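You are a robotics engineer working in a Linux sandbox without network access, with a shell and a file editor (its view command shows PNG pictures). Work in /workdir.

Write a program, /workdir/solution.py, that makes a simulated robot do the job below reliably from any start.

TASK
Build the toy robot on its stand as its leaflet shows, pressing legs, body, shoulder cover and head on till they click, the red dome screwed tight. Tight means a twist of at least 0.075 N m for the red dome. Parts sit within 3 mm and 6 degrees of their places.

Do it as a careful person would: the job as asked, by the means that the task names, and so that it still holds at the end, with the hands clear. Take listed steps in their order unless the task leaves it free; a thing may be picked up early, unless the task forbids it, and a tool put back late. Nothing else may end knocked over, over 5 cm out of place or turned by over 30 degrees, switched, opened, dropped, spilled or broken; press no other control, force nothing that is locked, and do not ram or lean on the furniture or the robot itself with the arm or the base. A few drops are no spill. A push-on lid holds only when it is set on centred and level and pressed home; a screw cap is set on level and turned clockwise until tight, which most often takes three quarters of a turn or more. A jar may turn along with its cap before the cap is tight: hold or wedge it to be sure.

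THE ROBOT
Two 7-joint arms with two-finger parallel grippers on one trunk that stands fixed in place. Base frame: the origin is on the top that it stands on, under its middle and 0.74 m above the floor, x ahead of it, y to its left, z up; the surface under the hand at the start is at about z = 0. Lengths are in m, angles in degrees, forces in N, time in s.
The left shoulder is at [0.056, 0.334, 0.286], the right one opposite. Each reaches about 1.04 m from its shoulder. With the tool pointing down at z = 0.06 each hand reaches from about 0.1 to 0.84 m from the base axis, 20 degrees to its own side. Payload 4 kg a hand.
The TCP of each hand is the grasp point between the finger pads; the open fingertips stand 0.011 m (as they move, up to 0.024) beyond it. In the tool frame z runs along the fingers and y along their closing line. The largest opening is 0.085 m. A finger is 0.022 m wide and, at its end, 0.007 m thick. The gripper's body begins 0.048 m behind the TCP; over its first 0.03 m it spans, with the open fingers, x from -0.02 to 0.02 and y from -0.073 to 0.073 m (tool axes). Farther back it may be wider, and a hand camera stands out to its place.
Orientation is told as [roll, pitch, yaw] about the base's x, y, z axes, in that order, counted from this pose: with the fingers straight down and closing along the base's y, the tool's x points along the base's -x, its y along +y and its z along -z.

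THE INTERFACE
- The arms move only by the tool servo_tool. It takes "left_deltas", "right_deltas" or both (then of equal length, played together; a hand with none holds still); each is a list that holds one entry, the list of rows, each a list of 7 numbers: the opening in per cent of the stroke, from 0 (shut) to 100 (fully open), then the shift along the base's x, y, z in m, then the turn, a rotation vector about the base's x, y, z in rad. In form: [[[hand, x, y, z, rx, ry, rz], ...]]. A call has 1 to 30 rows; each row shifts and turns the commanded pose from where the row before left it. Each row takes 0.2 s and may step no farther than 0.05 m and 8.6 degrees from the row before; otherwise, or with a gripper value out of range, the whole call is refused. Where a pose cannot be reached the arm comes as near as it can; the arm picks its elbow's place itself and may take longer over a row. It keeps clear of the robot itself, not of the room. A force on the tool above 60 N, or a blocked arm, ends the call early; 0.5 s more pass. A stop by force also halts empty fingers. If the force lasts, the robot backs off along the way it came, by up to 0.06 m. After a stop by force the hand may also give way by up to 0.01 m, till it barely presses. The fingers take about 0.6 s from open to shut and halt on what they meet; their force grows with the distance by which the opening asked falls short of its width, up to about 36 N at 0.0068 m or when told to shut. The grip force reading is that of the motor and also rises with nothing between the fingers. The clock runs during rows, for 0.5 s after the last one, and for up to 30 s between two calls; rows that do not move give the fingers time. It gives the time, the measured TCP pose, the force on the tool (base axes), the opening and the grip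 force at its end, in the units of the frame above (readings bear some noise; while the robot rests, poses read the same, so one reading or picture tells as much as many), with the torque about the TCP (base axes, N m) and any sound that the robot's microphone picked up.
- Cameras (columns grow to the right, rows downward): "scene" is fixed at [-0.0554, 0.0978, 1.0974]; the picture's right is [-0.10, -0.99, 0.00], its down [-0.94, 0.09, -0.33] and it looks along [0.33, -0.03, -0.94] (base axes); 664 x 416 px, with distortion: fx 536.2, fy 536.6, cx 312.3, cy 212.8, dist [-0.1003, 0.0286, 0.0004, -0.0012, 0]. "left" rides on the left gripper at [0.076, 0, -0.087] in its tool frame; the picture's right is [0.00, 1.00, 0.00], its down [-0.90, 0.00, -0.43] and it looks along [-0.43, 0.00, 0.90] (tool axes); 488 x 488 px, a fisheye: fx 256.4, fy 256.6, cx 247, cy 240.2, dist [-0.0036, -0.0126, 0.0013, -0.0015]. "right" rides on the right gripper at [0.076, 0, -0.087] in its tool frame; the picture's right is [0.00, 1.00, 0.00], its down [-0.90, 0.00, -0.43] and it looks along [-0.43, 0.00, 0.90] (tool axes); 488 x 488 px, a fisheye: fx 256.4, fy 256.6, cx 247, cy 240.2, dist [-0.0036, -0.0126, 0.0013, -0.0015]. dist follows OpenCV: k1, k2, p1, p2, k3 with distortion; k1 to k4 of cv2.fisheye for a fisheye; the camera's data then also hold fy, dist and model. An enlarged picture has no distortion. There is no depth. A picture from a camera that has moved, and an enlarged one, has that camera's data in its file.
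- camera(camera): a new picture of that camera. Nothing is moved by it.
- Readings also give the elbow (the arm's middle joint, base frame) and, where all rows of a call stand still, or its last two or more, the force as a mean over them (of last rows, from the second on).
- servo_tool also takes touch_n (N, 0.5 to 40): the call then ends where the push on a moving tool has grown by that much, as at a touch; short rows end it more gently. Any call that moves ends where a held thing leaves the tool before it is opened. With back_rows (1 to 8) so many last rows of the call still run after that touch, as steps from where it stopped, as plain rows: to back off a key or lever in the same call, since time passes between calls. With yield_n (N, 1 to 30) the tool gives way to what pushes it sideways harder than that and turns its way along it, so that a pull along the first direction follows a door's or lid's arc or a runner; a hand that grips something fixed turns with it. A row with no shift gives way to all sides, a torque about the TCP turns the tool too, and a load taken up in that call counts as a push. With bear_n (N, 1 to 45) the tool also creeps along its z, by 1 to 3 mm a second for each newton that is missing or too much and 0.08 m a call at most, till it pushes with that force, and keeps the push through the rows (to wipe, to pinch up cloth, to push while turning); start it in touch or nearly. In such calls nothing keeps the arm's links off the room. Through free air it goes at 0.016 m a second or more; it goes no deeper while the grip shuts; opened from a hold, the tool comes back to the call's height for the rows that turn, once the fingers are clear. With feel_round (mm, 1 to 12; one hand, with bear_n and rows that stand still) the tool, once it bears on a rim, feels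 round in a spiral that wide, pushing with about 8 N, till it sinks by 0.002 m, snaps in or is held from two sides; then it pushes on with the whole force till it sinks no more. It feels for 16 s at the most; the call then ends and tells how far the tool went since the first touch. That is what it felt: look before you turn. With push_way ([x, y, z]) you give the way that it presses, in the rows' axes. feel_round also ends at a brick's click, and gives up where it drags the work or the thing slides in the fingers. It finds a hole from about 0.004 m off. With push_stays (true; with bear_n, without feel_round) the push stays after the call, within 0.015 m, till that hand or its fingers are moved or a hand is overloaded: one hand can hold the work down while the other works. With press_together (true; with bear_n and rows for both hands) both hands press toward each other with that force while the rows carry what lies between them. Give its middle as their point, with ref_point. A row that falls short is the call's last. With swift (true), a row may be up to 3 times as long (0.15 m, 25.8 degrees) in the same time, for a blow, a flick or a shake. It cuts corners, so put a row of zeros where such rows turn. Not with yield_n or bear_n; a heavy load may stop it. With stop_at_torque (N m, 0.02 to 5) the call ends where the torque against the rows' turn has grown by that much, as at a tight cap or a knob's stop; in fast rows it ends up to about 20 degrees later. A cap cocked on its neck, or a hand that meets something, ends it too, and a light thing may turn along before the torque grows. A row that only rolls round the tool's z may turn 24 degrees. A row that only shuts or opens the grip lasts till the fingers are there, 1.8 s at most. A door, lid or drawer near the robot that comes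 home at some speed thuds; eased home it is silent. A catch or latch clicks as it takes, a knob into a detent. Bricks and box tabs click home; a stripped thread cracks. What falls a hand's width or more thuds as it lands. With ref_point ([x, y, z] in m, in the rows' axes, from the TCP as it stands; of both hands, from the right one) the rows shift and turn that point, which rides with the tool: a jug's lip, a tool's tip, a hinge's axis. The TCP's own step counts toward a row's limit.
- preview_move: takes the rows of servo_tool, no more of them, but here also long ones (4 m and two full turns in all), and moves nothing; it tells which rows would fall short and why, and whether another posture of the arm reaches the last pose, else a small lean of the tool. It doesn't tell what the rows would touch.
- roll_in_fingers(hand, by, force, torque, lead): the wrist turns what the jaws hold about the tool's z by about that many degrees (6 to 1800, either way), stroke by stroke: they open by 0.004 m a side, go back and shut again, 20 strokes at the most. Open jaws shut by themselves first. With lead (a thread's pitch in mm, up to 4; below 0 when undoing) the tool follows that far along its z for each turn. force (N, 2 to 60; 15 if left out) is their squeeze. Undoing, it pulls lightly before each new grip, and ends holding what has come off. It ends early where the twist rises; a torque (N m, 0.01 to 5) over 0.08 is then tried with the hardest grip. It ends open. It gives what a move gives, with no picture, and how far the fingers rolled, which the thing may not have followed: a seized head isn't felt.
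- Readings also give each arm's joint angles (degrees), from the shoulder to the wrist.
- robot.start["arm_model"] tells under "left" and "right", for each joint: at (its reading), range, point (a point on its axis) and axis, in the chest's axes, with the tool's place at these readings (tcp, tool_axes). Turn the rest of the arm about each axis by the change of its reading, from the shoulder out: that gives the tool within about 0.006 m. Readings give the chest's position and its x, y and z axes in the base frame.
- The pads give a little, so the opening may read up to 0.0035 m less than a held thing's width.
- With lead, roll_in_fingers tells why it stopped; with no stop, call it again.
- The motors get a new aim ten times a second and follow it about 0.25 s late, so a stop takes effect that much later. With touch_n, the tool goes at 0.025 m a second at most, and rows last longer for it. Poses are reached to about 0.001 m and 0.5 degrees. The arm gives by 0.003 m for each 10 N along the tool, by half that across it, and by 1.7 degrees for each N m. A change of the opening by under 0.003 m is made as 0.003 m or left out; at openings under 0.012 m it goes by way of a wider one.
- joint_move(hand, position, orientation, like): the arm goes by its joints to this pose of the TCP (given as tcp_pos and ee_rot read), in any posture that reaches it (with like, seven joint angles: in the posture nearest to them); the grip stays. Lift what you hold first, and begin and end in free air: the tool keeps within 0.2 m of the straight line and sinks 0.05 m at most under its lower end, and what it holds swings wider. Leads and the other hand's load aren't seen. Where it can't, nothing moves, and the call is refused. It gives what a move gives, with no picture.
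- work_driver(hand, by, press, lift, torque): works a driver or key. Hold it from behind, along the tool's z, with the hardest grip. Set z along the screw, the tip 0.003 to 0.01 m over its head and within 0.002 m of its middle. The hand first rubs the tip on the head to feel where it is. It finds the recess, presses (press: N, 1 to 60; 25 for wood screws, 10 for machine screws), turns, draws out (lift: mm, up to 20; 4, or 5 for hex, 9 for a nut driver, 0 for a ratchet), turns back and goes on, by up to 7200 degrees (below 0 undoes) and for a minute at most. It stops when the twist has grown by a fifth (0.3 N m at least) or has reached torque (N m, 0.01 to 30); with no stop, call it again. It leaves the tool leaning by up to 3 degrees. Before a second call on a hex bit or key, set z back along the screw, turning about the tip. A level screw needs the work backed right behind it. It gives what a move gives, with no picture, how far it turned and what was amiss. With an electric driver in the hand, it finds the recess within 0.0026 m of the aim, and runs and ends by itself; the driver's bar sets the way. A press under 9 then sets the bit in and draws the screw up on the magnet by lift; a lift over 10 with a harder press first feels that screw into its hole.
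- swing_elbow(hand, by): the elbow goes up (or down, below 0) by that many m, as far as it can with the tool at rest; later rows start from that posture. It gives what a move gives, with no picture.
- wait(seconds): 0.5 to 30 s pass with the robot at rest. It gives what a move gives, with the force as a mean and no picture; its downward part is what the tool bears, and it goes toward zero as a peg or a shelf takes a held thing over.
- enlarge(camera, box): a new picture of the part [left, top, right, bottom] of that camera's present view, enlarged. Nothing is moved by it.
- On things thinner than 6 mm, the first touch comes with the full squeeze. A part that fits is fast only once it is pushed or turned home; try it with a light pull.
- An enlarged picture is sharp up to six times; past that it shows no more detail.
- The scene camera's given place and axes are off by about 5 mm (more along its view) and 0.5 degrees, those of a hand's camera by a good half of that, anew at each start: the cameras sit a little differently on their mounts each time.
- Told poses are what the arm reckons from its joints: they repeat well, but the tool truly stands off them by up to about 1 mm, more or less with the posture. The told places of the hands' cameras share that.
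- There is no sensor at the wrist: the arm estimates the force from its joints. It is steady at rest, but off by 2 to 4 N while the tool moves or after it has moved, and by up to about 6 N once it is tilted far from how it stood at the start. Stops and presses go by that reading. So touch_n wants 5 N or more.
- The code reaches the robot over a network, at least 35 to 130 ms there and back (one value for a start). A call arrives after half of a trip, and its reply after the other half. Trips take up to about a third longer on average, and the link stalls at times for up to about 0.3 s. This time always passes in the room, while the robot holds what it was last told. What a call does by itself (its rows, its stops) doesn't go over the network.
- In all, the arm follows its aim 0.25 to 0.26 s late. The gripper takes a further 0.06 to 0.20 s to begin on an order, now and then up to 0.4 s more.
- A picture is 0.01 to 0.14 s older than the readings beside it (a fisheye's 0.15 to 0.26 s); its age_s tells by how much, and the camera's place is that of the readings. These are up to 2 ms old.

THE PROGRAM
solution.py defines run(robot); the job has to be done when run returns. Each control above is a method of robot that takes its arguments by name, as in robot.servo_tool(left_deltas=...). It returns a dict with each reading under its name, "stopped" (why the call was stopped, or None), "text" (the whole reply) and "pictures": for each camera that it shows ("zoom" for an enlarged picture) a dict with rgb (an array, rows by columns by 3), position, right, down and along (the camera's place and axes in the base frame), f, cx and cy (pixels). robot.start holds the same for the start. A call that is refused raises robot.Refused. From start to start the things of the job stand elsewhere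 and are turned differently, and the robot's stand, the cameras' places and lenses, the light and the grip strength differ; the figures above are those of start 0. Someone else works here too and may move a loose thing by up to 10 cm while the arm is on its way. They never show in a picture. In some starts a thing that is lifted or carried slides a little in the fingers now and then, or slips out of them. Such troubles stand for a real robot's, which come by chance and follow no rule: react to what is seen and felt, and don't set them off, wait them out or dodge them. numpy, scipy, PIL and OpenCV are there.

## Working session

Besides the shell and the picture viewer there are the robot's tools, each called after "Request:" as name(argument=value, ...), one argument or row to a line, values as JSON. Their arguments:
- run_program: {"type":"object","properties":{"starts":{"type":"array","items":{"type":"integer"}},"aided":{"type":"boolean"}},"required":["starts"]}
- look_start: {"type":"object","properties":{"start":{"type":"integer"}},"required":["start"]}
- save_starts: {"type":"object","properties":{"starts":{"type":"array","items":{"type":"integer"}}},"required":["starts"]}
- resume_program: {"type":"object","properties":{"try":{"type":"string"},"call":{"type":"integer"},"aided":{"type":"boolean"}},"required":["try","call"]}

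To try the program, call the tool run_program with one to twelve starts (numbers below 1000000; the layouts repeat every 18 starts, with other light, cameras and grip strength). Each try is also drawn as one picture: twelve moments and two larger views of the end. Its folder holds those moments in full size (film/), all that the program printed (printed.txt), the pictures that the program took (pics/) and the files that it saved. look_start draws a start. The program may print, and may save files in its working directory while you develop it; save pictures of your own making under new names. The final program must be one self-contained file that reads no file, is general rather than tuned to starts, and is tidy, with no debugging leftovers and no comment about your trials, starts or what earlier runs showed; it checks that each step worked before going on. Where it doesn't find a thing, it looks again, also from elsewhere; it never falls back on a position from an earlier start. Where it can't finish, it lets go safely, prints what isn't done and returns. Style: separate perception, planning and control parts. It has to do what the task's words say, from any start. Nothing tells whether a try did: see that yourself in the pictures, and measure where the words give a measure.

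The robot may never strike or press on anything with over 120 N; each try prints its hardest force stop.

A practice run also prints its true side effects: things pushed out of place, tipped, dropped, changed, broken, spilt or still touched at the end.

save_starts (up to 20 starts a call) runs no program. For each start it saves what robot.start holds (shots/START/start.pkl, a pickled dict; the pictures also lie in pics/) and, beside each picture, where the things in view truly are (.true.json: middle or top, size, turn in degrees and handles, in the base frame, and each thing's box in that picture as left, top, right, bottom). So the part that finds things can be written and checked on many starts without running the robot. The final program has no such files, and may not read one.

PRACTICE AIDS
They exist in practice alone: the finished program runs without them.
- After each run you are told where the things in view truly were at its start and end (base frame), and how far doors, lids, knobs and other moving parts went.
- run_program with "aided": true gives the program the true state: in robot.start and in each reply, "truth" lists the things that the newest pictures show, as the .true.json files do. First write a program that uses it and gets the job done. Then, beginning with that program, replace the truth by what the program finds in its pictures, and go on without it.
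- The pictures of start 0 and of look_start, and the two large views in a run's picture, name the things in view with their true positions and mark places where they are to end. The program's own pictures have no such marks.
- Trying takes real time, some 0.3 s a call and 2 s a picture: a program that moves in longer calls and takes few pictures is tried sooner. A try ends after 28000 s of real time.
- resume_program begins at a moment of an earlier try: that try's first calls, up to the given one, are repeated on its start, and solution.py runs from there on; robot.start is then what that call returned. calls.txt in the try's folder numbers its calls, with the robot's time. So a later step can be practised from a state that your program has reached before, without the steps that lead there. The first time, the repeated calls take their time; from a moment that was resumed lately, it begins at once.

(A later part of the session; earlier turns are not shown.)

```bash
cd /workdir/dev; cat e_grasps.py e_plan.py
```

```text
# ======================================================================================================================
# Planning: grasps, and the places where a part can be taken or left with them
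# ======================================================================================================================

PLAY = 0.008
HALF_TURN = pose(turn(EZ, np.array([0.0, 180.0])))


class Grasps:
    """The ways to hold a shape: tool poses in its frame, in groups of one orientation, and how poor each hold is."""

    def __init__(self, shape):
        rows, eye = [], np.eye(3)
        spans = {0: (181, 0, 1), 4: (181, 0, 90)}.get(shape.turns, (360, 360, 360))
        ways = [(axis, degrees) for axis, span in enumerate(spans) for degrees in np.arange(0.0, span, 15)]
        for group, (axis, degrees) in enumerate(ways):
            z = turn(eye[axis], degrees) @ eye[axis - 1]
            holds = self.holds(shape, axis, np.array([np.cross(eye[axis], z), eye[axis], z]).T)
            rows += [(group, *hold) for hold in self.thinned(shape, holds)]
        self.groups, self.tools, self.widths, self.centres, self.spreads, self.flaws = map(np.array, zip(*rows))

    @staticmethod
    def thinned(shape, holds):
        """The best of the holds that are not too near each other and in which only the pads touch the shape."""
        clear = np.zeros(len(holds), bool)
        tools, widths = np.array([hold[0] for hold in holds]), np.array([hold[1] for hold in holds])
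        for width in np.unique(widths):
            hand = Boxes.join([finger_boxes(width + 0.004), PALM])
            clear[widths == width] = hand.at(tools[widths == width]).gap(shape.boxes, 0.002) > 0.0009
        kept, pitch = [], np.array([2.0, 1.0, 1.0]) * max(shape.size / 30, 1.9 * MM)
        for k in np.argsort([hold[-1] for hold in holds]):
            if clear[k]:
                kept.append(holds[k])
                clear &= (np.abs((tools[:, :3, 3] - tools[k, :3, 3]) @ tools[k, :3, :3]) > pitch).any(1)
        return kept

    @staticmethod
    def faces(shape, axis, points):
        """How far the shape reaches to either side along an axis, on the lines through the points."""
        sides = np.full((2,) + points.shape[:-1], -1.0)
        for piece in (piece for piece in shape.pieces if piece.face is None):
            offset = np.abs(points - piece.centre) * (1 - np.eye(3)[axis])
            reach = np.where((offset <= piece.half).all(-1), piece.half[axis], -1.0)
            if piece.circular and axis < 2:
                reach = reach * np.sqrt(np.maximum(1 - (offset[..., 1 - axis] / piece.half[0]) ** 2, 0.3))
            if piece.bevel > 3 * MM:
                beyond = np.maximum(points[..., 2] - piece.centre[2] - piece.half[2] + piece.bevel, 0)
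                reach = reach - piece.bevel + np.sqrt(np.maximum(piece.bevel ** 2 - beyond ** 2, 0))
            sides = np.maximum(sides, [reach - piece.centre[axis], reach + piece.centre[axis]])
        return sides

    def holds(self, shape, axis, R):
        """Rows of: the tool's pose, the width, the middle and spread of the faces that the pads press, and the flaw."""
        outline, middle = shape.hull @ R, (shape.weight @ R)[0]
        count = int(np.abs(outline[:, 0] - middle).max() / (3 * MM)) + 2
        xs = middle + MM * np.arange(-3 * count - 13, 3 * count + 14)
        zs = np.arange(outline[:, 2].min() - 36 * MM, min(outline[:, 2].max(), outline[:, 2].min() + 0.05) + 0.008, MM)
        grid = np.stack(np.meshgrid(xs, zs, indexing='ij'), -1)
        windows = np.lib.stride_tricks.sliding_window_view
        sides = windows(self.faces(shape, axis, grid @ R[:, ::2].T), (27, 40), (1, 2))[:, ::3, ::2]
        tips = grid[13:-13:3, 37:-2:2]
        reach = sides.max((3, 4))
        pressed = (sides[..., 4:-4, 12:-4] > np.maximum(reach, -0.5)[..., None, None] - 0.6 * MM).all(0)
        offsets = MM * np.stack(np.meshgrid(np.arange(-9, 10), np.arange(-25, -1), indexing='ij'), -1).reshape(-1, 2)
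        rows = []
        for i, j in zip(*np.nonzero((pressed.sum((2, 3)) > 14) & (reach.sum(0) < STROKE - PLAY - MM))):
            patch = offsets[pressed[i, j].ravel()]
            (across, back), width = patch.mean(0), round(reach[:, i, j].sum(), 4)
            narrow, broad = np.sqrt(np.abs(np.linalg.eigvalsh(np.cov(patch.T))))
            tip = R @ (tips[i, j, 0], (reach[1, i, j] - reach[0, i, j]) / 2, tips[i, j, 1])
            centre, spread = tip + R @ (across, 0, back), np.hypot(narrow, broad) + MM
            flaw = (0.008 / spread + 0.001 / (narrow + MM) + np.linalg.norm(centre - shape.weight) / 0.04
                    + (across / 0.006) ** 2 + (min(back + 0.014, 0) / 0.008) ** 2 + 3 * max(0.0055 + back, 0) / 0.003)
            rows.append((pose(R, tip - R[:, 2] * tip_reach(width)), width, centre, spread, flaw))
        return [row for row in rows if row[-1] < 7.0]


grasps_of = functools.cache(Grasps)


# ======================================================================================================================
# Planning: how a part gets from where it lies to its seat
# ======================================================================================================================

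ROOM = Boxes.join([TABLE, WALL_AND_SHELF, SIDE_WALL, MAST])
PARKING = {'left': np.radians([-70, 21, 0, 81, 0, 78, -90]), 'right': np.radians([-42, 8, 0, 108, 0, 64, 48])}
VIEWING = (turn(EZ, np.arange(0.0, 360, 30))[:, None] @ turn(EX, np.array([0.0, -20, 20]))[:, None, None]
           @ turn(EY, np.array([0.0, -20, 20, -40]))[:, None, None, None]).reshape(-1, 3, 3) @ TOOL_DOWN
SHOVING = np.concatenate([VIEWING, turn(EZ, np.arange(0.0, 360, 20)) @ turn(EY, -58.0) @ TOOL_DOWN])
UNSEEN_HEIGHTS = ((0.0, 0.11), (0.49, 0.2), (0.54, 0.3))
STANDOFF, HOVER, REGRASP, DEAD_END = 0.07, 0.04, 2.2, 100.0


class Bench:
    """What stands on the table, what has been felt there or is astray, and the corners of what was looked over."""

    def __init__(self):
        self.things, self.clutter, self.bumps, self.astray = [], NOTHING, NOTHING, []
        self.low = self.high = np.zeros(2)

    def of_kind(self, kind):
        return [thing for thing in self.things if thing.kind == kind]

    def others(self, *without):
        return [thing for thing in self.things if thing not in without]

    def obstacles(self, *without):
        sides = [(-1.5, self.low[1] - 0.06), (self.high[1] + 0.06, 1.5)] if self.of_kind('leaflet') else [(-1.5, 1.5)]
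        unseen = Boxes.spanning(*[(x, 0.7, *side, 0.0, z) for side in sides for x, z in UNSEEN_HEIGHTS])
        return Boxes.join([ROOM, unseen, self.clutter, boxes_of(self.others(*without))])

    def free_spots(self, part, count=24):
        """The level spots with the most room for a part."""
        spots = lattice((0.12, self.low[1] + 0.05), (0.46, self.high[1] - 0.05), 0.015).reshape(-1, 3)
        ring = 0.5 * part.shape.size * turn(EZ, np.arange(0.0, 360, 45)) @ EX
        heights = top_heights(spots[:, None] + ring, plates_of(self.things))
        spots = (spots + heights[:, :1] * EZ)[np.ptp(heights, axis=1) < MM]
        taken = [solids_of(self.others(part)), self.clutter, self.bumps, boxes_of(self.astray).grown(0.1)]
        room = Boxes.join(taken).clearance(spots + 0.015 * EZ)
        worth = np.where(room > 0.5 * part.shape.size + 0.004, np.minimum(room, 0.08), -np.inf)
        worth, kept = worth - 0.03 * np.linalg.norm(spots - part.middle, axis=1), []
        while len(kept) < count and np.isfinite(worth).any():
            kept.append(spots[worth.argmax()])
            worth[np.linalg.norm(spots - kept[-1], axis=1) < 0.04] = -np.inf
        return np.reshape(kept, (-1, 3))


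class Seat:
    """A place for a part on its hosts; a part that sits on two lies in line with them."""

    def __init__(self, joint, place, hosts):
        self.joint, self.place, self.hosts = joint, place, hosts

    @property
    def mouths(self):
        return np.array([carry(host.pose @ self.place, [self.joint.mouth])[0] for host in self.hosts])

    @property
    def pose(self):
        """The level pose straight under the mouths, which is the one to aim at even if the hosts lean."""
        mouths, across = self.mouths, (self.hosts[0].pose @ self.place)[:3, 0]
        if len(mouths) > 1:
            across = (mouths[1] - mouths[0]) * np.sign((mouths[1] - mouths[0]) @ across)
        R = turn(EZ, heading(across))
        return pose(R, mouths.mean(0) - R @ self.joint.mouth)

    @property
    def overhang(self):
        """The level way that leads the part away from the host."""
        return self.pose[:3, :3] @ self.joint.aside

    def holds(self, part):
        return apart(part.shape, part.pose, self.pose) < 0.0035

    def offset(self, part):
        """Where the part's peg is, from the mouth."""
        return carry(part.shape.likest(part.pose, self.pose), [self.joint.peg])[0] - self.mouths.mean(0)

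    def has_caught(self, part):
        """Whether the part has gone some way into a tight seat, about as it should."""
        x, y, z = self.offset(part)
        return (not self.joint.drop and np.hypot(x, y) < 0.004 and -self.joint.entry - 0.003 < z < -0.001
                and angle(inverse(self.pose) @ part.shape.likest(part.pose, self.pose)) < 15)

    def taken(self, kind, bench, *without):
        """Whether a part of this kind sits there."""
        peg = carry(self.pose, [self.joint.peg])[0]
        return any(np.linalg.norm((carry(thing.pose, [self.joint.peg])[0] - peg)[:2]) < 0.006
                   for thing in bench.of_kind(kind) if thing not in without)


def seats_on(kind, joint, hosts):
    groups = [hosts] if kind == 'hip' else [[host] for host in hosts]
    return [Seat(joint, place, group) for group in groups for place in joint.places]


@functools.cache
def jaw_boxes(width):
    """The room that the fingers take as they close on a thing of this width."""
    wide = finger_boxes(width + PLAY)
    return Boxes.join([finger_boxes(width)[:2], wide[:4], wide[4:].grown(1.5 * MM)])


def penalty(gaps, least, ample):
    return np.where(gaps < least, np.inf, ramp(gaps, ample, least))


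def hand_costs(tools, widths, obstacles, strict=1.0):
    """What it costs to have the hand at each tool pose, for its tilt and for tight room."""
    tilts, widths = slant(-tools[..., :3, 2]), np.broadcast_to(widths, tools.shape[:-2])
    costs = np.where((tilts < 95) & (tools[..., 2, 3] > 0), (tilts / 55) ** 2, np.inf)
    for width in np.unique(widths):
        chosen = np.isfinite(costs) & (widths == width)
        costs[chosen] += penalty(jaw_boxes(width).at(tools[chosen]).gap(obstacles, 0.005), 0.0015 * strict, 0.005)
    chosen = np.isfinite(costs)
    costs[chosen] += penalty(PALM.at(tools[chosen]).gap(obstacles, 0.016), 0.002 + 0.004 * strict, 0.016)
    return costs


class Arm:
    """One arm as the planner sees it, with the other one parked."""

    def __init__(self, side, chains):
        other = next(name for name in chains if name != side)
        self.side, self.chain = side, chains[side]
        self.partner = chains[other].boxes(PARKING[other])

    def postures(self, tools, obstacles):
        """The postures that reach the tool poses with the arm clear: the index of the pose, the posture, its cost."""
        index, q, awkward = self.chain.postures(tools)
        costs = 1.5 * awkward + penalty(self.chain.room(q, Boxes.join([obstacles, self.partner])), 0.008, 0.03)
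        costs += penalty(PALM.at(tools).gap(Boxes.join([self.partner, self.chain.column.grown(0.015)])), 0.005, 0.02)[index]
        keep = costs < 3.0
        return index[keep], q[keep], costs[keep]

    def costs(self, tools):
        index, _, costs = self.postures(tools, ROOM)
        least = np.full(len(tools), np.inf)
        np.minimum.at(least, index, costs)
        return least

    def viewpoint(self, thing, bearing, distance, obstacles, others, near):
        """The cost and the posture for a good look down at a thing from about this bearing."""
        swing, steep, farther = (v.ravel() for v in np.meshgrid([0, -25, 25, -50, 50], [36, 24, 48, 10], [1, 1.3, 1.7]))
        sights = -turn(EZ, 1.0 * bearing + swing) @ turn(EY, 1.0 * steep) @ EZ
        eyes = thing.middle - sights * distance * farther[:, None]
        probes = thing.middle + 0.6 * (thing.hull - thing.middle)
        hidden = np.array([others.hide(probes[probes[:, 2] >= thing.middle[2]], eye).mean() for eye in eyes])
        seen = sights @ (VIEWING @ CAMERA_AXES)
        x, y = np.moveaxis(seen[..., :2] / np.maximum(seen[..., 2:], 0.01), -1, 0)
        costs = (np.abs(swing) / 30 + np.abs(steep - 36) / 18 + 2 * (farther - 1) + 4 * hidden
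                 + slant(-VIEWING[:, None, :, 2]) / 50 + np.where((np.abs(x) < 0.3) & (-0.5 < y) & (y < 0.22), 0, np.inf))
        order = np.argsort(costs, axis=None)[:np.isfinite(costs).sum()]
        for batch in np.array_split(order, len(order) // 120):
            turned, eye = np.unravel_index(batch, costs.shape)
            tools = pose(VIEWING[turned], eyes[eye] - VIEWING[turned] @ CAMERA_PLACE)
            clear = hand_boxes(STROKE).at(tools).gap(Boxes.join([obstacles, self.partner]), 0.03) > 0.022
            index, postures, awkward = self.postures(tools[clear], obstacles)
            totals = costs.ravel()[batch[clear][index]] + awkward + 0.25 * np.abs(postures - near).max(1)
            if (awkward < 1.2).any():
                return totals.min(), postures[totals.argmin()]
        return np.inf, None

    def entrance(self, tool, shifts, hand, obstacles, near):
        """The posture at the first shift of the tool pose, if the hand can go straight from that to each shift."""
        ways = [shifted(tool, np.linspace(0, 1, 8)[1:, None] * shift) for shift in shifts]
        if hand.at(np.concatenate(ways)).gap(Boxes.join([obstacles, self.partner, self.chain.column]), 0.002).min() < 0.0:
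            return None
        _, postures, costs = self.postures(tool[None], obstacles)
        for q in postures[np.argsort(costs + 0.08 * np.abs(postures - near).sum(1))][:4]:
            paths = [self.chain.follow(q, way) for way in ways]
            if all(path is not None and self.chain.room(path, obstacles).min() > 0.005 for path in paths):
                return paths[0][-1]
        return None


class Berth:
    """A pose in which a part is taken or left; `costs` rates it by arm, drop, likeness, grasp and half turn."""

    def __init__(self, shape, T, obstacles, arms, seat=None, toll=0.0):
        self.shape, self.seat, self.toll, self.onward, self.lies = shape, seat, toll, DEAD_END, shape.likenesses()
        self.drops = np.linspace(0, seat.joint.drop, 1 + int(seat.joint.drop / 0.0066)) if seat else np.zeros(1)
        self.poses = shifted(T @ self.lies, self.drops[:, None, None] * EZ)
        grasps = grasps_of(shape)
        holds = grasps.tools[:, None] @ HALF_TURN
        tools = self.poses[:, :, None, None] @ holds
        costs = hand_costs(tools, grasps.widths[:, None], obstacles)
< truncated lines 270-282 >
...es[:, :, None, None], self.seat.joint
        tools = poses @ holds
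        levers = carry(poses, centres[:, None, None])[..., 0, :] - carry(self.seat.pose, [joint.peg])
        twists = np.abs((np.cross(levers, EZ) * tools[..., :3, 1]).sum(-1)) / spreads[:, None]
        tipping = np.linalg.norm(levers[..., :2], axis=-1) / 0.02 * joint.clicks
        sights = unit(carry(tools, [CAMERA_PLACE]) - carry(poses, [self.shape.middle]))[..., 0, :]
        blind = 0.6 * ramp(slant(sights), 25, 10) + 1.5 * ramp(sights @ self.seat.overhang, -0.002, -0.006)
        costs = 50 * self.drops[:, None, None, None] + 0.3 * twists + tipping ** 2 + blind
        if joint.screws:
            upright = (slant(-holds[..., :3, 2]) < 6) & (np.linalg.norm(holds[..., :2, 3], axis=-1) < 0.002)
            costs += np.where(upright, 0.0, 2 * REGRASP)
        return costs

    @staticmethod
    def arm_costs(arm, tools, costs, groups):
        """The arm's costs, worked out once for all holds that turn the tool alike."""
        _, likeness, grasp, half = np.indices(costs.shape, sparse=True)
        keys = np.broadcast_to((likeness * (groups.max() + 1) + groups[grasp]) * 2 + half, costs.shape)
        order = np.argsort(costs, axis=None)[:np.isfinite(costs).sum()]
        used, first = np.unique(keys.ravel()[order], return_index=True)
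        table = np.full(keys.max() + 1, np.inf)
        table[used] = arm.costs(tools.reshape(-1, 4, 4)[order[first]])
        return table[keys]

    @property
    def leaving(self):
        return self.costs.min((1, 2))

    @property
    def taking(self):
        return self.costs[:, 0].min(1) + grasps_of(self.shape).flaws[:, None]

    def strike(self, side, grasp, half, likeness=slice(None)):
        """Rules out a hold that has failed a closer check, and doubts those that turn the tool alike."""
        groups, costs = grasps_of(self.shape).groups, self.costs[side % len(self.costs)]
        costs[:, likeness, groups == groups[grasp], half] += 0.7
        costs[:, likeness, grasp, half] = np.inf


def grounded(shape, T):
    """The pose in which the shape, turned as in T, touches the table at the origin."""
    corners = shape.hull @ T[:3, :3].T
    return pose(T[:3, :3], -corners.mean(0) * (1 - EZ) - corners[:, 2].min() * EZ)


class Placing(NamedTuple):
    """Where to leave a part: the seat if any, its pose in that, how far above it is let go, the posture over it."""
    seat: Seat
    lie: np.ndarray
    drop: float
    posture: np.ndarray = None

    @property
    def pose(self):
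        return self.seat.pose @ self.lie if self.seat else self.lie


class Pick(NamedTuple):
    """How to take a part: its pose, the tool's pose in it, the posture from which the hand goes in, where it goes."""
    arm: Arm
    pose: np.ndarray
    grasp: int
    half: int
    hold: np.ndarray
    posture: np.ndarray
    placing: Placing = None


class Itinerary:
    """The cheapest ways of a part to one of the seats, by way of a holder or the table where it needs another grip."""

    def __init__(self, bench, arms, part, seats, regrasp, failed=()):
        self.bench, self.arms, self.part, self.grasps = bench, arms, part, grasps_of(part.shape)
        self.obstacles, self.regrasp, self.checks, shape = bench.obstacles(part), regrasp, 250, part.shape
        self.failed = [(arms.index(pick.arm), pick.grasp, pick.half) for pick in failed]
        self.goals = [self.berth(seat.pose, seat) for seat in seats]
        holder = HOLDERS.get(part.kind)
        boards = [board for board in bench.things if holder and board.kind == holder.host and board.share]
        holders = seats_on(part.kind, holder, boards) if holder else []
        self.stops = [self.berth(seat.pose, seat) for seat in holders
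                      if not seat.taken(part.kind, bench, part) and self.fits(seat)]
        for T, margin in shape.rests:
            rolls = not shape.turns and abs(T[2, 2]) < 0.99
            if margin > 9:
                self.stops.append(Berth(shape, T, TABLE, [None], toll=1.4 * max(ramp(margin, 25, 10), rolls)))
        self.last_resort = Berth(shape, grounded(shape, part.pose), TABLE, [None])
        self.rate()

    def berth(self, T, seat=None):
        """The berth at a pose, without the holds that have failed before."""
        berth = Berth(self.part.shape, T, self.obstacles, self.arms, seat)
        for hold in self.failed:
            berth.strike(*hold)
        return berth

    def fits(self, seat):
        others = Boxes.join([boxes_of(self.bench.others(self.part, *seat.hosts)), self.bench.clutter])
        return self.part.shape.boxes.at(seat.pose).gap(others) > 0.002

    def rate(self):
        """Works out what remains to be paid after each stop, and with each arm, grasp and half turn."""
        berths, taking = self.goals + self.stops, [stop.taking + stop.toll * self.regrasp for stop in self.stops]
        leaving = np.broadcast_arrays(*[berth.leaving for berth in berths], np.zeros((len(self.arms), 1, 1)))[:-1]
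        onward = np.r_[np.zeros(len(self.goals)), np.full(len(self.stops), DEAD_END)]
        for _ in range(4):
            totals = leaving + onward[:, None, None, None]
            self.remaining, self.next = totals.min(0), totals.argmin(0)
            onward[len(self.goals):] = [min(self.regrasp + (each + self.remaining).min(), DEAD_END) for each in taking]
        for berth, value in zip(berths, onward):
            berth.onward = value

    def totals(self, berth):
        """What the whole way from a berth costs, by arm, likeness, grasp and half turn."""
        return berth.costs[:, 0] + (self.grasps.flaws[:, None] + self.remaining)[:, None]

    def pick(self, T, postures, active, bound=DEAD_END):
        """The best way to take the part from a pose that has been checked all the way to a seat, or None."""
        start, switching = self.berth(T), [arm.side != active for arm in self.arms]
        while self.checks > 0:
            totals = self.totals(start) + 0.4 * np.reshape(switching, (-1, 1, 1, 1))
            if totals.min() > bound:
                break
            self.checks -= 1
            side, likeness, grasp, half = np.unravel_index(totals.argmin(), totals.shape)
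            arm, T, hold = self.arms[side], start.poses[0, likeness], self.grasps.tools[grasp] @ HALF_TURN[half]
            tool, berth = T @ hold, (self.goals + self.stops)[self.next[side, grasp, half]]
            posture = arm.entrance(tool, [-STANDOFF * tool[:3, 2], STANDOFF * EZ], self.hand(grasp), self.obstacles,
                                   postures[arm.side])
            if posture is None:
                start.strike(side, grasp, half, likeness)
                continue
            pick = Pick(arm, T, grasp, half, hold, posture)
            placing = next(self.placings(pick, [berth], 1.0), None)
            if placing and self.leads_on(pick, placing, berth, postures):
                return pick._replace(placing=placing)
            berth.strike(side, grasp, half)
            self.rate()
        return None

    def hand(self, grasp):
        return Boxes.join([jaw_boxes(self.grasps.widths[grasp]), PALM])

    def leads_on(self, pick, placing, berth, postures):
        """Whether the part can be carried to its placing and, if that is only a stop, be taken on from there."""
        arm, loaded = pick.arm, Boxes.join([self.hand(pick.grasp), self.part.shape.boxes.at(inverse(pick.hold))])
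        router = Router(arm.chain, Boxes.join([self.obstacles, arm.partner]), loaded, [pick.posture, placing.posture])
        return router.route() and (berth in self.goals or self.pick(
            placing.pose, postures | {arm.side: placing.posture}, arm.side, berth.onward - self.regrasp + 2.0))

    def destination(self, pick, aside):
        """Where to bring the part as it is really held: as planned if that still goes; aside is on the table."""
        berths = [berth for berth in self.goals + self.stops if not (aside and berth.seat)]
        planned = None if aside else self.checked(pick, pick.placing, 0.0)
        return planned or next(itertools.chain(self.placings(pick, berths, 0.0),
                                               self.placings(pick, [self.last_resort], 0.0)), None)

    def placings(self, pick, berths, strict):
        """The ways to leave the part in one of the berths, the best first."""
        grasps, grasp, hold, options = self.grasps, pick.grasp, pick.hold, []
        for berth in berths:
            costs = hand_costs(berth.poses @ hold, grasps.widths[grasp], self.obstacles if berth.seat else TABLE, strict)
            costs += berth.surcharges(hold[None, None], grasps.centres[[grasp]], grasps.spreads[[grasp]])[..., 0, 0]
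            if berth.seat:
                costs += pick.arm.costs((berth.poses @ hold).reshape(-1, 4, 4)).reshape(costs.shape)
            order = np.argsort(costs, axis=None)[:min(np.isfinite(costs).sum(), 4 if berth.seat else 1)]
            options += [(costs.flat[k] + berth.onward, berth, *np.unravel_index(k, costs.shape)) for k in order]
        for _, berth, drop, likeness in sorted(options, key=lambda option: option[0]):
            T = berth.poses[0, likeness]
            lies = [berth.lies[likeness]] if berth.seat else self.on_table(berth, T, pick.arm, grasp, hold, strict)
            yield from filter(None, (self.checked(pick, Placing(berth.seat, lie, berth.drops[drop]), strict)
                                     for lie in lies))

    def checked(self, pick, placing, strict):
        """The placing with its posture if the hand can get in and out, else None."""
        tool, hand = shifted(placing.pose, placing.drop * EZ) @ pick.hold, self.hand(pick.grasp)
        shifts = [HOVER * EZ, -STANDOFF * tool[:3, 2]]
        if placing.seat:
            out, aside = (placing.seat.joint.entry - placing.drop) * EZ, placing.seat.overhang
            shifts = [out + aside + HOVER * EZ, out + 0.008 * EZ, shifts[1]]
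        posture = pick.arm.entrance(tool, shifts, hand.grown((strict - 1) * MM), self.obstacles, pick.posture)
        return None if posture is None else placing._replace(posture=posture)

    def on_table(self, berth, rest, arm, grasp, hold, strict):
        """Poses on free spots in which the part can be left so and then be taken with a better grip."""
        grasps = self.grasps
        moves = pose(turn(EZ, np.arange(0.0, 360, 30)), self.bench.free_spots(self.part)[:, None]).reshape(-1, 4, 4)
        costs = hand_costs(moves @ rest @ hold, grasps.widths[grasp], self.obstacles, strict)
        moves, costs = moves[np.argsort(costs)[:120]], np.sort(costs)[:120]
        costs += arm.costs(moves @ rest @ hold)
        totals = self.totals(berth)
        ceiling, onward = totals.min() + 2.0, np.full(len(moves), np.inf if strict else DEAD_END)
        for _ in range(6):
            side, likeness, then, half = best = np.unravel_index(totals.argmin(), totals.shape)
            if totals[best] < ceiling:
                tools = moves @ berth.poses[0, likeness] @ grasps.tools[then] @ HALF_TURN[half]
                onward = np.minimum(onward, hand_costs(tools, grasps.widths[then], self.obstacles)
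                                    + self.arms[side].costs(tools) + totals[best] - berth.costs[0, 0][best[1:]])
            totals[side, :, grasps.groups == grasps.groups[then]] = np.inf
        order = np.argsort(costs + onward)[:4]
        return moves[order[np.isfinite(costs + onward)[order]]] @ rest


class Shove(NamedTuple):
    """A push with the shut fingers: the tool's pose behind the part, the way, the posture from which it goes in."""
    arm: Arm
    tool: np.ndarray
    way: np.ndarray
    posture: np.ndarray


def promising_slides(itinerary):
    """The clear slides of a part that let it be gripped or bring it nearer to a free spot, the best first."""
    part, spots = itinerary.part, itinerary.bench.free_spots(itinerary.part)
    ways = np.concatenate([length * turn(EZ, np.arange(0.0, 360, 20)) @ EX for length in (0.02, 0.04, 0.06)])
    tracks = shifted(part.pose, np.linspace(0, 1, 7)[:, None, None] * ways + 0.003 * EZ)
    gaps = part.shape.boxes.at(tracks).gap(itinerary.obstacles, 0.001)
    ways, spots = ways[gaps.min(0) > gaps[0] - 0.0015], spots[spots[:, 0] > 0.2] - part.middle
    gains = np.linalg.norm(spots, axis=1).min(initial=1) - np.linalg.norm(spots - ways[:, None], axis=2).min(1, initial=1)
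    costs = np.minimum([itinerary.totals(itinerary.berth(shifted(part.pose, way))).min() for way in ways], DEAD_END)
    costs -= 40 * gains
    return ways[np.argsort(costs)[:np.sum(costs < DEAD_END - 0.4)]]


def shove_for(itinerary, postures):
    """A push that slides a hemmed-in part to where the fingers have more room for it, or None."""
    part, obstacles, hand = itinerary.part, itinerary.obstacles, hand_boxes(0.0)
    tips = carry(part.pose, [part.shape.weight]) - tip_reach(0.0) * SHOVING[:, :, 2]
    tips[:, 2] = part.hull[:, 2].min() + 0.004 - carry(pose(SHOVING), hand.corners())[..., 2].min(1)
    entering = Boxes.join(hand.at(pose(p=-back * EZ)) for back in (0.0, 0.02, 0.04))
    for way in promising_slides(itinerary):
        tools = pose(SHOVING, tips - np.arange(0.01, 0.08, 0.002)[:, None, None] * unit(way))
        tools = tools[(entering.at(tools).gap(part.boxes, 0.004) > 0.003).argmax(0), np.arange(len(SHOVING))]
        way = way + 0.004 * unit(way)
        room = hand_costs(tools, 0.0, obstacles) + hand_costs(shifted(tools, way), 0.0, obstacles)
        tools, room = tools[np.isfinite(room)], room[np.isfinite(room)]
        costs = np.array([room + arm.costs(tools) for arm in itinerary.arms])
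        for k in np.argsort(costs, axis=None)[:min(np.isfinite(costs).sum(), 10)]:
            arm, tool = itinerary.arms[k // len(tools)], tools[k % len(tools)]
            posture = arm.entrance(tool, [-STANDOFF * tool[:3, 2], way], hand, obstacles, postures[arm.side])
            if posture is not None:
                return Shove(arm, tool, way, posture)
    return None


class Doubt:
    """The odds of where a hole lies about the place where it is seen; they spread most along the line of sight."""

    SPOTS = lattice((-0.005, -0.005), (0.0051, 0.0051), 0.0002)

    def __init__(self):
        self.odds = self.missed = np.ones(self.SPOTS.shape[:2])

    def renew(self, sight):
        """Starts from a new look; what was felt before still counts, but less."""
        along = unit(sight * (1 - EZ))
        distances = np.hypot(self.SPOTS @ along / (1.1 * MM), self.SPOTS @ np.cross(EZ, along) / (0.6 * MM))
        self.odds, self.missed = (1 + distances ** 2 / 4) ** -3, self.missed ** 0.7

    def likeliest(self):
        return self.SPOTS.reshape(-1, 3)[cv2.GaussianBlur(self.odds * self.missed, (0, 0), 2.0).argmax()]

    def rule_out(self, *spots):
        distances = np.min([np.linalg.norm((self.SPOTS - spot)[..., :2], axis=-1) for spot in spots], 0)
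        self.missed = self.missed * (0.05 + 0.95 * ramp(distances, 0.35 * MM, 0.75 * MM))
```

```bash
cd /workdir/dev; grep -n "rays\|PAD_HALF_WIDTH\|_eye" a_*.py b_*.py c_*.py d_*.py e_*.py; cat a_geometry.py; grep -n "def post" -A8 b_*.py
```

```text
c_fit.py:40:    def rays(self, pixels):
c_track.py:59:    def silhouette(self, _eye):
d_kinematics.py:8:PAD_HALF_WIDTH, PAD_LENGTH = 0.011, 0.0375
e_plan.py:304:        leaving = np.broadcast_arrays(*[berth.leaving for berth in berths], np.zeros((len(self.arms), 1, 1)))[:-1]
"""Builds the toy robot of the leaflet on its stand.

The file has five parts: geometry, the models of the toy's parts, perception, planning and control.
"""
import collections
import copy
import functools
import itertools
from typing import NamedTuple

import cv2
import numpy as np
from scipy.spatial import ConvexHull
from scipy.spatial.transform import Rotation

# ======================================================================================================================
# Geometry
# ======================================================================================================================

MM = 0.001
EX, EY, EZ = np.eye(3)
TOOL_DOWN = np.diag([-1.0, 1.0, -1.0])


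def unit(v):
    v = np.asarray(v, float)
    return v / np.maximum(np.linalg.norm(v, axis=-1, keepdims=True), 1e-12)


def rot(vector):
    """Rotation matrices of rotation vectors."""
    vector = np.asarray(vector, float)
    return Rotation.from_rotvec(vector.reshape(-1, 3)).as_matrix().reshape(vector.shape[:-1] + (3, 3))


def rotvec(matrix):
    return Rotation.from_matrix(matrix.reshape(-1, 3, 3)).as_rotvec().reshape(matrix.shape[:-2] + (3,))


def turn(axis, degrees):
    return rot(np.asarray(axis, float) * np.radians(degrees)[..., None])


def pose(R=None, p=(0.0, 0.0, 0.0)):
    """Homogeneous transforms of rotations and places."""
    R, p = np.eye(3) if R is None else np.asarray(R), np.asarray(p, float)
    T = np.zeros(np.broadcast_shapes(R.shape[:-2], p.shape[:-1]) + (4, 4))
    T[..., :3, :3], T[..., :3, 3], T[..., 3, 3] = R, p, 1.0
    return T


def inverse(T):
    R = np.swapaxes(T[..., :3, :3], -1, -2)
    return pose(R, -(R @ T[..., :3, 3:])[..., 0])


def carry(T, points):
    """The points (n, 3) under the transforms (..., 4, 4)."""
    return np.asarray(points) @ np.swapaxes(T[..., :3, :3], -1, -2) + T[..., None, :3, 3]


def shifted(T, shift):
    return pose(T[..., :3, :3], T[..., :3, 3] + shift)


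def angle(R):
    """The size of rotations in degrees."""
    return np.degrees(np.arccos(np.clip((np.trace(R[..., :3, :3], axis1=-2, axis2=-1) - 1) / 2, -1, 1)))


def slant(direction):
    """The angle of unit vectors from straight up in degrees."""
    return np.degrees(np.arccos(np.clip(direction[..., 2], -1, 1)))


def heading(direction):
    return np.degrees(np.arctan2(direction[..., 1], direction[..., 0]))


def align(a, b):
    """The smallest rotation that takes the direction a to b."""
    a, b = unit(a), unit(b)
    axis = np.cross(a, b)
    if np.linalg.norm(axis) < 1e-9:
        axis = np.cross(a, EX if abs(a[0]) < 0.9 else EY)
    return rot(unit(axis) * np.arccos(np.clip(a @ b, -1, 1)))


def in_batches(function, rows):
    """The function of many rows, worked out for a thousand at a time to spare memory."""
    return np.concatenate([function(some) for some in np.array_split(rows, len(rows) // 1000 + 1)])


class Boxes:
    """Oriented boxes: their poses (..., n, 4, 4) and half sizes (n, 3)."""

    def __init__(self, frames, halves):
        self.frames, self.halves = np.asarray(frames, float), np.asarray(halves, float)

    @staticmethod
    def spanning(*spans):
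        """Upright boxes, each given as x0, x1, y0, y1, z0, z1."""
        spans = np.array(spans, float).reshape(-1, 3, 2)
        return Boxes(pose(p=spans.mean(2)), np.abs(spans[..., 1] - spans[..., 0]) / 2)

    @staticmethod
    def join(groups):
        groups = list(groups) + [NOTHING]
        return Boxes(np.concatenate([g.frames for g in groups]), np.concatenate([g.halves for g in groups]))

    def __getitem__(self, index):
        return Boxes(self.frames[index], self.halves[index])

    def at(self, T):
        return Boxes(T[..., None, :, :] @ self.frames, self.halves)

    def grown(self, margin):
        return Boxes(self.frames, self.halves + margin)

    def corners(self):
        signs = np.array(list(itertools.product((-1, 1), repeat=3)))
        points = carry(self.frames, signs * self.halves[:, None])
        return points.reshape(points.shape[:-3] + (-1, 3))

    def highest(self):
        return self.frames[..., 2, 3] + (np.abs(self.frames[..., 2, :3]) * self.halves).sum(-1)

    def distances(self, points):
        """Signed distances (..., n) of the points (..., 3) from each box."""
        R, p = self.frames[:, :3, :3], self.frames[:, :3, 3]
        local = (points @ R.transpose(1, 0, 2).reshape(3, -1)).reshape(points.shape[:-1] + p.shape)
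        beyond = np.abs(local - np.einsum('ni,nij->nj', p, R)) - self.halves
        return np.linalg.norm(np.maximum(beyond, 0), axis=-1) + np.minimum(beyond.max(-1), 0)

    def clearance(self, points):
        """The distance of each of many points from the nearest box."""
        return in_batches(lambda some: self.distances(some).min(-1, initial=1.0), points)

    def hide(self, points, eye):
        """Which of the points (n, 3) the boxes hide from an eye."""
        middle = points.mean(0)
        reach = np.linalg.norm(points - middle, axis=1).max()
        near = self[self.distances(np.linspace(middle, eye, 25)).min(0) < reach + 0.01]
        R, p = near.frames[:, :3, :3], near.frames[:, :3, 3]
        axes, shape = R.transpose(1, 0, 2).reshape(3, -1), (len(points),) + p.shape
        starts = (points @ axes).reshape(shape) - np.einsum('ni,nij->nj', p, R)
        return crossed(starts, ((eye - points) @ axes).reshape(shape), near.halves).any(1)

    def gap(self, fixed, limit=0.02):
        """The least distance from the fixed boxes for each placing of these, counted up to the limit."""
        count, radii = len(self.halves), np.linalg.norm(self.halves, axis=1) + limit
        placings = self.frames.reshape(-1, count, 4, 4)
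        least = np.full(len(placings), float(limit))
        for first in range(0, len(placings) if len(fixed.halves) else 0, 150):
            frames = placings[first:first + 150]
            centres = frames[..., :3, 3]
            middle = centres.mean((0, 1))
            near = fixed[fixed.distances(middle) < (np.linalg.norm(centres - middle, axis=-1) + radii).max()]
            if len(near.halves):
                i, j, k = np.nonzero(near.distances(centres) < radii[:, None])
                np.minimum.at(least, first + i, box_gaps(frames[i, j], self.halves[j], near.frames[k], near.halves[k]))
        return least.reshape(self.frames.shape[:-3])


NOTHING = Boxes.spanning()


def box_gaps(A, a, B, b):
    """The gaps between pairs of boxes along their best separating axes; below zero they overlap."""
    At = A[:, :3, :3].transpose(0, 2, 1)
    R, t = At @ B[:, :3, :3], (At @ (B[:, :3, 3:] - A[:, :3, 3:]))[..., 0]
    S = np.abs(R)
    gaps = np.maximum((np.abs(t) - a - (S * b[:, None]).sum(2)).max(1),
                      (np.abs((R * t[..., None]).sum(1)) - b - (S * a[..., None]).sum(1)).max(1))
    for i, j in itertools.product(range(3), repeat=2):
        k, l, m, n = (i + 1) % 3, (i + 2) % 3, (j + 1) % 3, (j + 2) % 3
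        length = np.sqrt(np.maximum(1 - R[:, i, j] ** 2, 1e-12))
        gap = (np.abs(t[:, l] * R[:, k, j] - t[:, k] * R[:, l, j]) - a[:, k] * S[:, l, j] - a[:, l] * S[:, k, j]
               - b[:, m] * S[:, i, n] - b[:, n] * S[:, i, m])
        gaps = np.where(length > 0.02, np.maximum(gaps, gap / length), gaps)
    return gaps


def crossed(starts, ways, halves):
    """Whether the stretches from the starts along the ways pass through all slabs at once."""
    scale = 1 / np.where(np.abs(ways) < 1e-9, 1e-9, ways)
    middle, reach = -starts * scale, np.abs(halves * scale)
    return np.maximum((middle - reach).max(-1), 0) < np.minimum((middle + reach).min(-1), 1)
b_shapes.py:86:def post(diameter, z, colour, bevel=0.3, x=0.0, y=0.0):
b_shapes.py-87-    return Piece((x - diameter / 2, x + diameter / 2), (y - diameter / 2, y + diameter / 2), z, colour, bevel, True)
b_shapes.py-88-
b_shapes.py-89-
b_shapes.py-90-def mark(face, x, y, z, colour=ANY, circular=False):
b_shapes.py-91-    return Piece(x, y, z, colour, 0.0, circular, face)
b_shapes.py-92-
b_shapes.py-93-
b_shapes.py-94-def around(middle, size):
```

```bash
cd /workdir/dev; grep -n "post(" b_models.py b_shapes.py | grep -n "x=\|y=\|, 0\.[0-9], " | head; grep -n "PAD_LENGTH" *.py | head -4; sed -n 30,50p c_fit.py; cat c_track.py; sed -n 1,20p d_kinematics.py; sed -n 186,204p e_plan.py
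```

```text
7:b_shapes.py:86:def post(diameter, z, colour, bevel=0.3, x=0.0, y=0.0):
d_kinematics.py:8:PAD_HALF_WIDTH, PAD_LENGTH = 0.011, 0.0375
d_kinematics.py:32:    groups = [Boxes.spanning(*[(-0.011, 0.011, s * y, s * (y + 0.007), tip - PAD_LENGTH, tip) for s in (-1, 1)])]
    def eye(self):
        return self.camera[:3, 3]

    def project(self, points):
        """The pixels and depths of points."""
        camera = self.camera
        local = (points - camera[:3, 3]) @ camera[:3, :3]
        depth = np.maximum(local[..., 2], 1e-4)
        return self.centre + self.f * local[..., :2] / depth[..., None], depth

    def rays(self, pixels):
        local = np.concatenate([(pixels - self.centre) / self.f, np.ones(pixels.shape[:-1] + (1,))], -1)
        return local @ self.camera[:3, :3].T

    def contains(self, pixels, border=2):
        return ((pixels > border) & (pixels < self.size - 1 - border)).all(-1)

    def behind(self, boxes):
        """The same view, in which these boxes hide things as the hand does."""
        view = copy.copy(self)
        view.hand = Boxes.join([self.hand, boxes])


# ======================================================================================================================
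# Perception: keeping track of things that have been found
# ======================================================================================================================

def refit(thing, views, others, prior, spread=0.002):
    """The thing where the views show it, near where it is believed to be; a narrow fit is less led by shadows."""
    blockers = boxes_of(others)
    poses = [fit(thing.shape, thing.pose, views, blockers, reach, prior)[0] for reach in sorted({spread, 0.001})]
    return max((Thing(thing.kind, T, evidence(thing.shape, T, views, blockers)[0]) for T in poses),
               key=lambda option: option.share)


def reconsider(thing, views, others):
    """The best fit of the thing and of the poses that look like its own."""
    def weight(option):
        return evidence(option.shape, option.pose, views, boxes_of(others))[1]

    poses = lookalikes(thing.shape, thing.pose)
    poses = poses[poses[:, 2, 2] > 0.99] if thing.kind in FURNISHINGS else poses
    return max((refit(Thing(thing.kind, T), views, others, resting(thing.kind), 0.003) for T in poses), key=weight)


def toy_on(stand, parts):
    """The stand with the parts that are built on it, as one thing."""
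    SHAPES['toy'] = Shape(*[piece.moved(inverse(stand.pose) @ thing.pose) for thing in [stand, *parts]
                            for piece in thing.shape.pieces], step=3.0)
    return Thing('toy', stand.pose)


def nearby(thing, views, others, random):
    """The best fit of the thing within a few centimetres."""
    T = jiggled(thing.shape, np.repeat(thing.pose[None], 40000, 0), 0.01, 20, random, thing.kind in FURNISHINGS)
    return max([thing, *best_fits(thing.kind, T, views, others, random, 1, 60)], key=lambda option: option.share)


def showing(things, view, others):
    """The share of the things' edges that a view shows just where they are believed to be, and their number."""
    found, expected = np.sum([edges_found(thing.shape, thing.pose, view, boxes_of(others)) for thing in things], 0)
    return found / (expected + 8), found


class Imprint:
    """The edges of a held thing just where one view showed them; later views are compared with that."""

    def __init__(self, thing, tool, view, others):
        self.kind, self.shape, self.others = thing.kind, thing.shape, others
        self.edges, self.middle = thing.shape.edges, thing.shape.middle
        self.first = refit(thing, [view], others, held_belief(tool, thing.middle - view.eye, 0.03), 0.001)
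        outline = Outline(thing.shape, self.first.pose, view, boxes_of(others))
        (miss, quality), across = outline.match(0.0007), unit(outline.pulls()) @ thing.pose[:3, :3]
        columns = outline.index, outline.local + miss[:, None] * across, outline.outward[:, None] * across
        self.points = [column[quality > 0.25] for column in columns]

    def __len__(self):
        return len(self.points[0])

    def silhouette(self, _eye):
        return self.points

    def recurring(self, T, view):
        """The thing at the pose T, with the share of the edges that a view shows again there."""
        outline = Outline(self, T, view, boxes_of(self.others))
        found = (outline.match(0.00015)[1] > 0.12) @ outline.weight if len(outline) > 3 else 0.0
        return Thing(self.kind, T, found / (max(outline.weight.sum(), 0.5 * len(self)) + 1))

    def slides(self, T, tool, view):
        """The poses that suit the view best, of those that a slide and a turn between the pads would give."""
        axes, centre = tool[:3, :3], tool[:3, 3]
        shifts = np.stack(np.meshgrid(np.arange(-15, 16), 0, np.arange(-15, 16)), -1).reshape(-1, 3) * MM @ axes.T
        R = turn(axes[:, 1], np.arange(-39.0, 40, 3))[:, None]
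        T = pose(R, centre + shifts - R @ centre).reshape(-1, 4, 4) @ T
        return distinct(self.shape, T[np.argsort(-resemblance(self.shape, T, [view]))[:400]], 10, 0.002, 10)

    def follow(self, T, tool, view):
        """The thing as a view shows it; the farther that is from the pose T, the better it has to suit."""
        def worth(option):
            turned, moved = angle(inverse(T) @ option.pose), apart(self.shape, T, option.pose)
            return option.share - min(0.025 * turned, 0.08) - min(10 * moved, 0.08)

        def fitted(start, spread, degrees, deep=0.05 * MM):
            prior = held_belief(tool, carry(T, [self.middle])[0] - view.eye, degrees, deep)
            return self.recurring(fit(self, start, [view], boxes_of(self.others), spread, prior)[0], view)

        near = max(self.recurring(T, view), fitted(T, 0.001, 0.03), fitted(T, 0.002, 0.03), key=worth)
        near = max(near, fitted(near.pose, 0.002, 2.0), key=worth)
        far = [fitted(start, 0.0012, 4.0, 0.003) for start in self.slides(T, tool, view)] if worth(near) < 0.68 else []
        note('follow', len(self), round(near.share, 2), np.round([option.share for option in far], 2))
        return max([near, *(option for option in far if option.share > 0.72)], key=worth)


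def held_belief(tool, sight, degrees, deep=0.05 * MM):
    """How a held thing may have moved: it turns about the closing line only, and one view shows little of its depth."""
    prior = belief(0.001, (min(degrees, 0.5), degrees, min(degrees, 0.5)), tool[:3, :3])
    prior[:3, :3] += np.outer(unit(sight), unit(sight)) * (1 / deep ** 2 - 1 / 0.001 ** 2)
    return prior


# ======================================================================================================================
# Planning: the robot's own shape, its postures and its ways
# ======================================================================================================================

STROKE, ARM_GAP = 0.085, 0.025
PAD_HALF_WIDTH, PAD_LENGTH = 0.011, 0.0375
CAMERA_PLACE = np.array([0.076, 0.0, -0.087])
CAMERA_AXES = unit([[0, 1, 0], [-0.903, 0, -0.43], [-0.43, 0, 0.903]]).T
TABLE = Boxes.spanning((-0.5, 1.0, -1.5, 1.5, -0.2, 0.0))
WALL_AND_SHELF = Boxes.spanning((0.68, 1.0, -1.5, 1.5, 0.0, 1.2), (0.41, 1.0, -1.5, 1.5, 0.725, 1.2))
SIDE_WALL = Boxes.spanning((-1.0, 1.0, -1.5, -0.67, 0.0, 1.2))
MAST = Boxes.spanning((-0.08, 0.09, -0.065, 0.065, 0.0, 0.14), (-0.5, 0.03, -0.09, 0.09, 0.0, 0.3),
                      (-0.5, -0.03, -0.14, 0.14, 0.0, 1.0))


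def tip_reach(width):
    """How far the fingertips stand beyond the TCP at this opening."""
    return np.sqrt(0.0575 ** 2 - (width / 2 - 0.0057) ** 2) - 0.0331
        grasps = grasps_of(shape)
        holds = grasps.tools[:, None] @ HALF_TURN
        tools = self.poses[:, :, None, None] @ holds
        costs = hand_costs(tools, grasps.widths[:, None], obstacles)
        costs += self.surcharges(holds, grasps.centres, grasps.spreads)
        widths = np.broadcast_to(grasps.widths[:, None], costs.shape)
        for rise in (0.015, 0.035, 0.06) if arms[0] else ():
            free = np.isfinite(costs)
            costs[free] += np.where(hand_costs(shifted(tools[free], rise * EZ), widths[free], obstacles, 0.0) < np.inf, 0, np.inf)
        self.costs = np.array([costs + self.arm_costs(arm, tools, costs, grasps.groups) if arm else costs + 0.3
                               for arm in arms])

    def surcharges(self, holds, centres, spreads):
        """What a drop costs, a hold that the push into the seat would twist or tip, and one that spoils the view."""
        if self.seat is None:
            return np.zeros(self.poses.shape[:2] + holds.shape[:2])
        poses, joint = self.poses[:, :, None, None], self.seat.joint
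        tools = poses @ holds
        levers = carry(poses, centres[:, None, None])[..., 0, :] - carry(self.seat.pose, [joint.peg])
```

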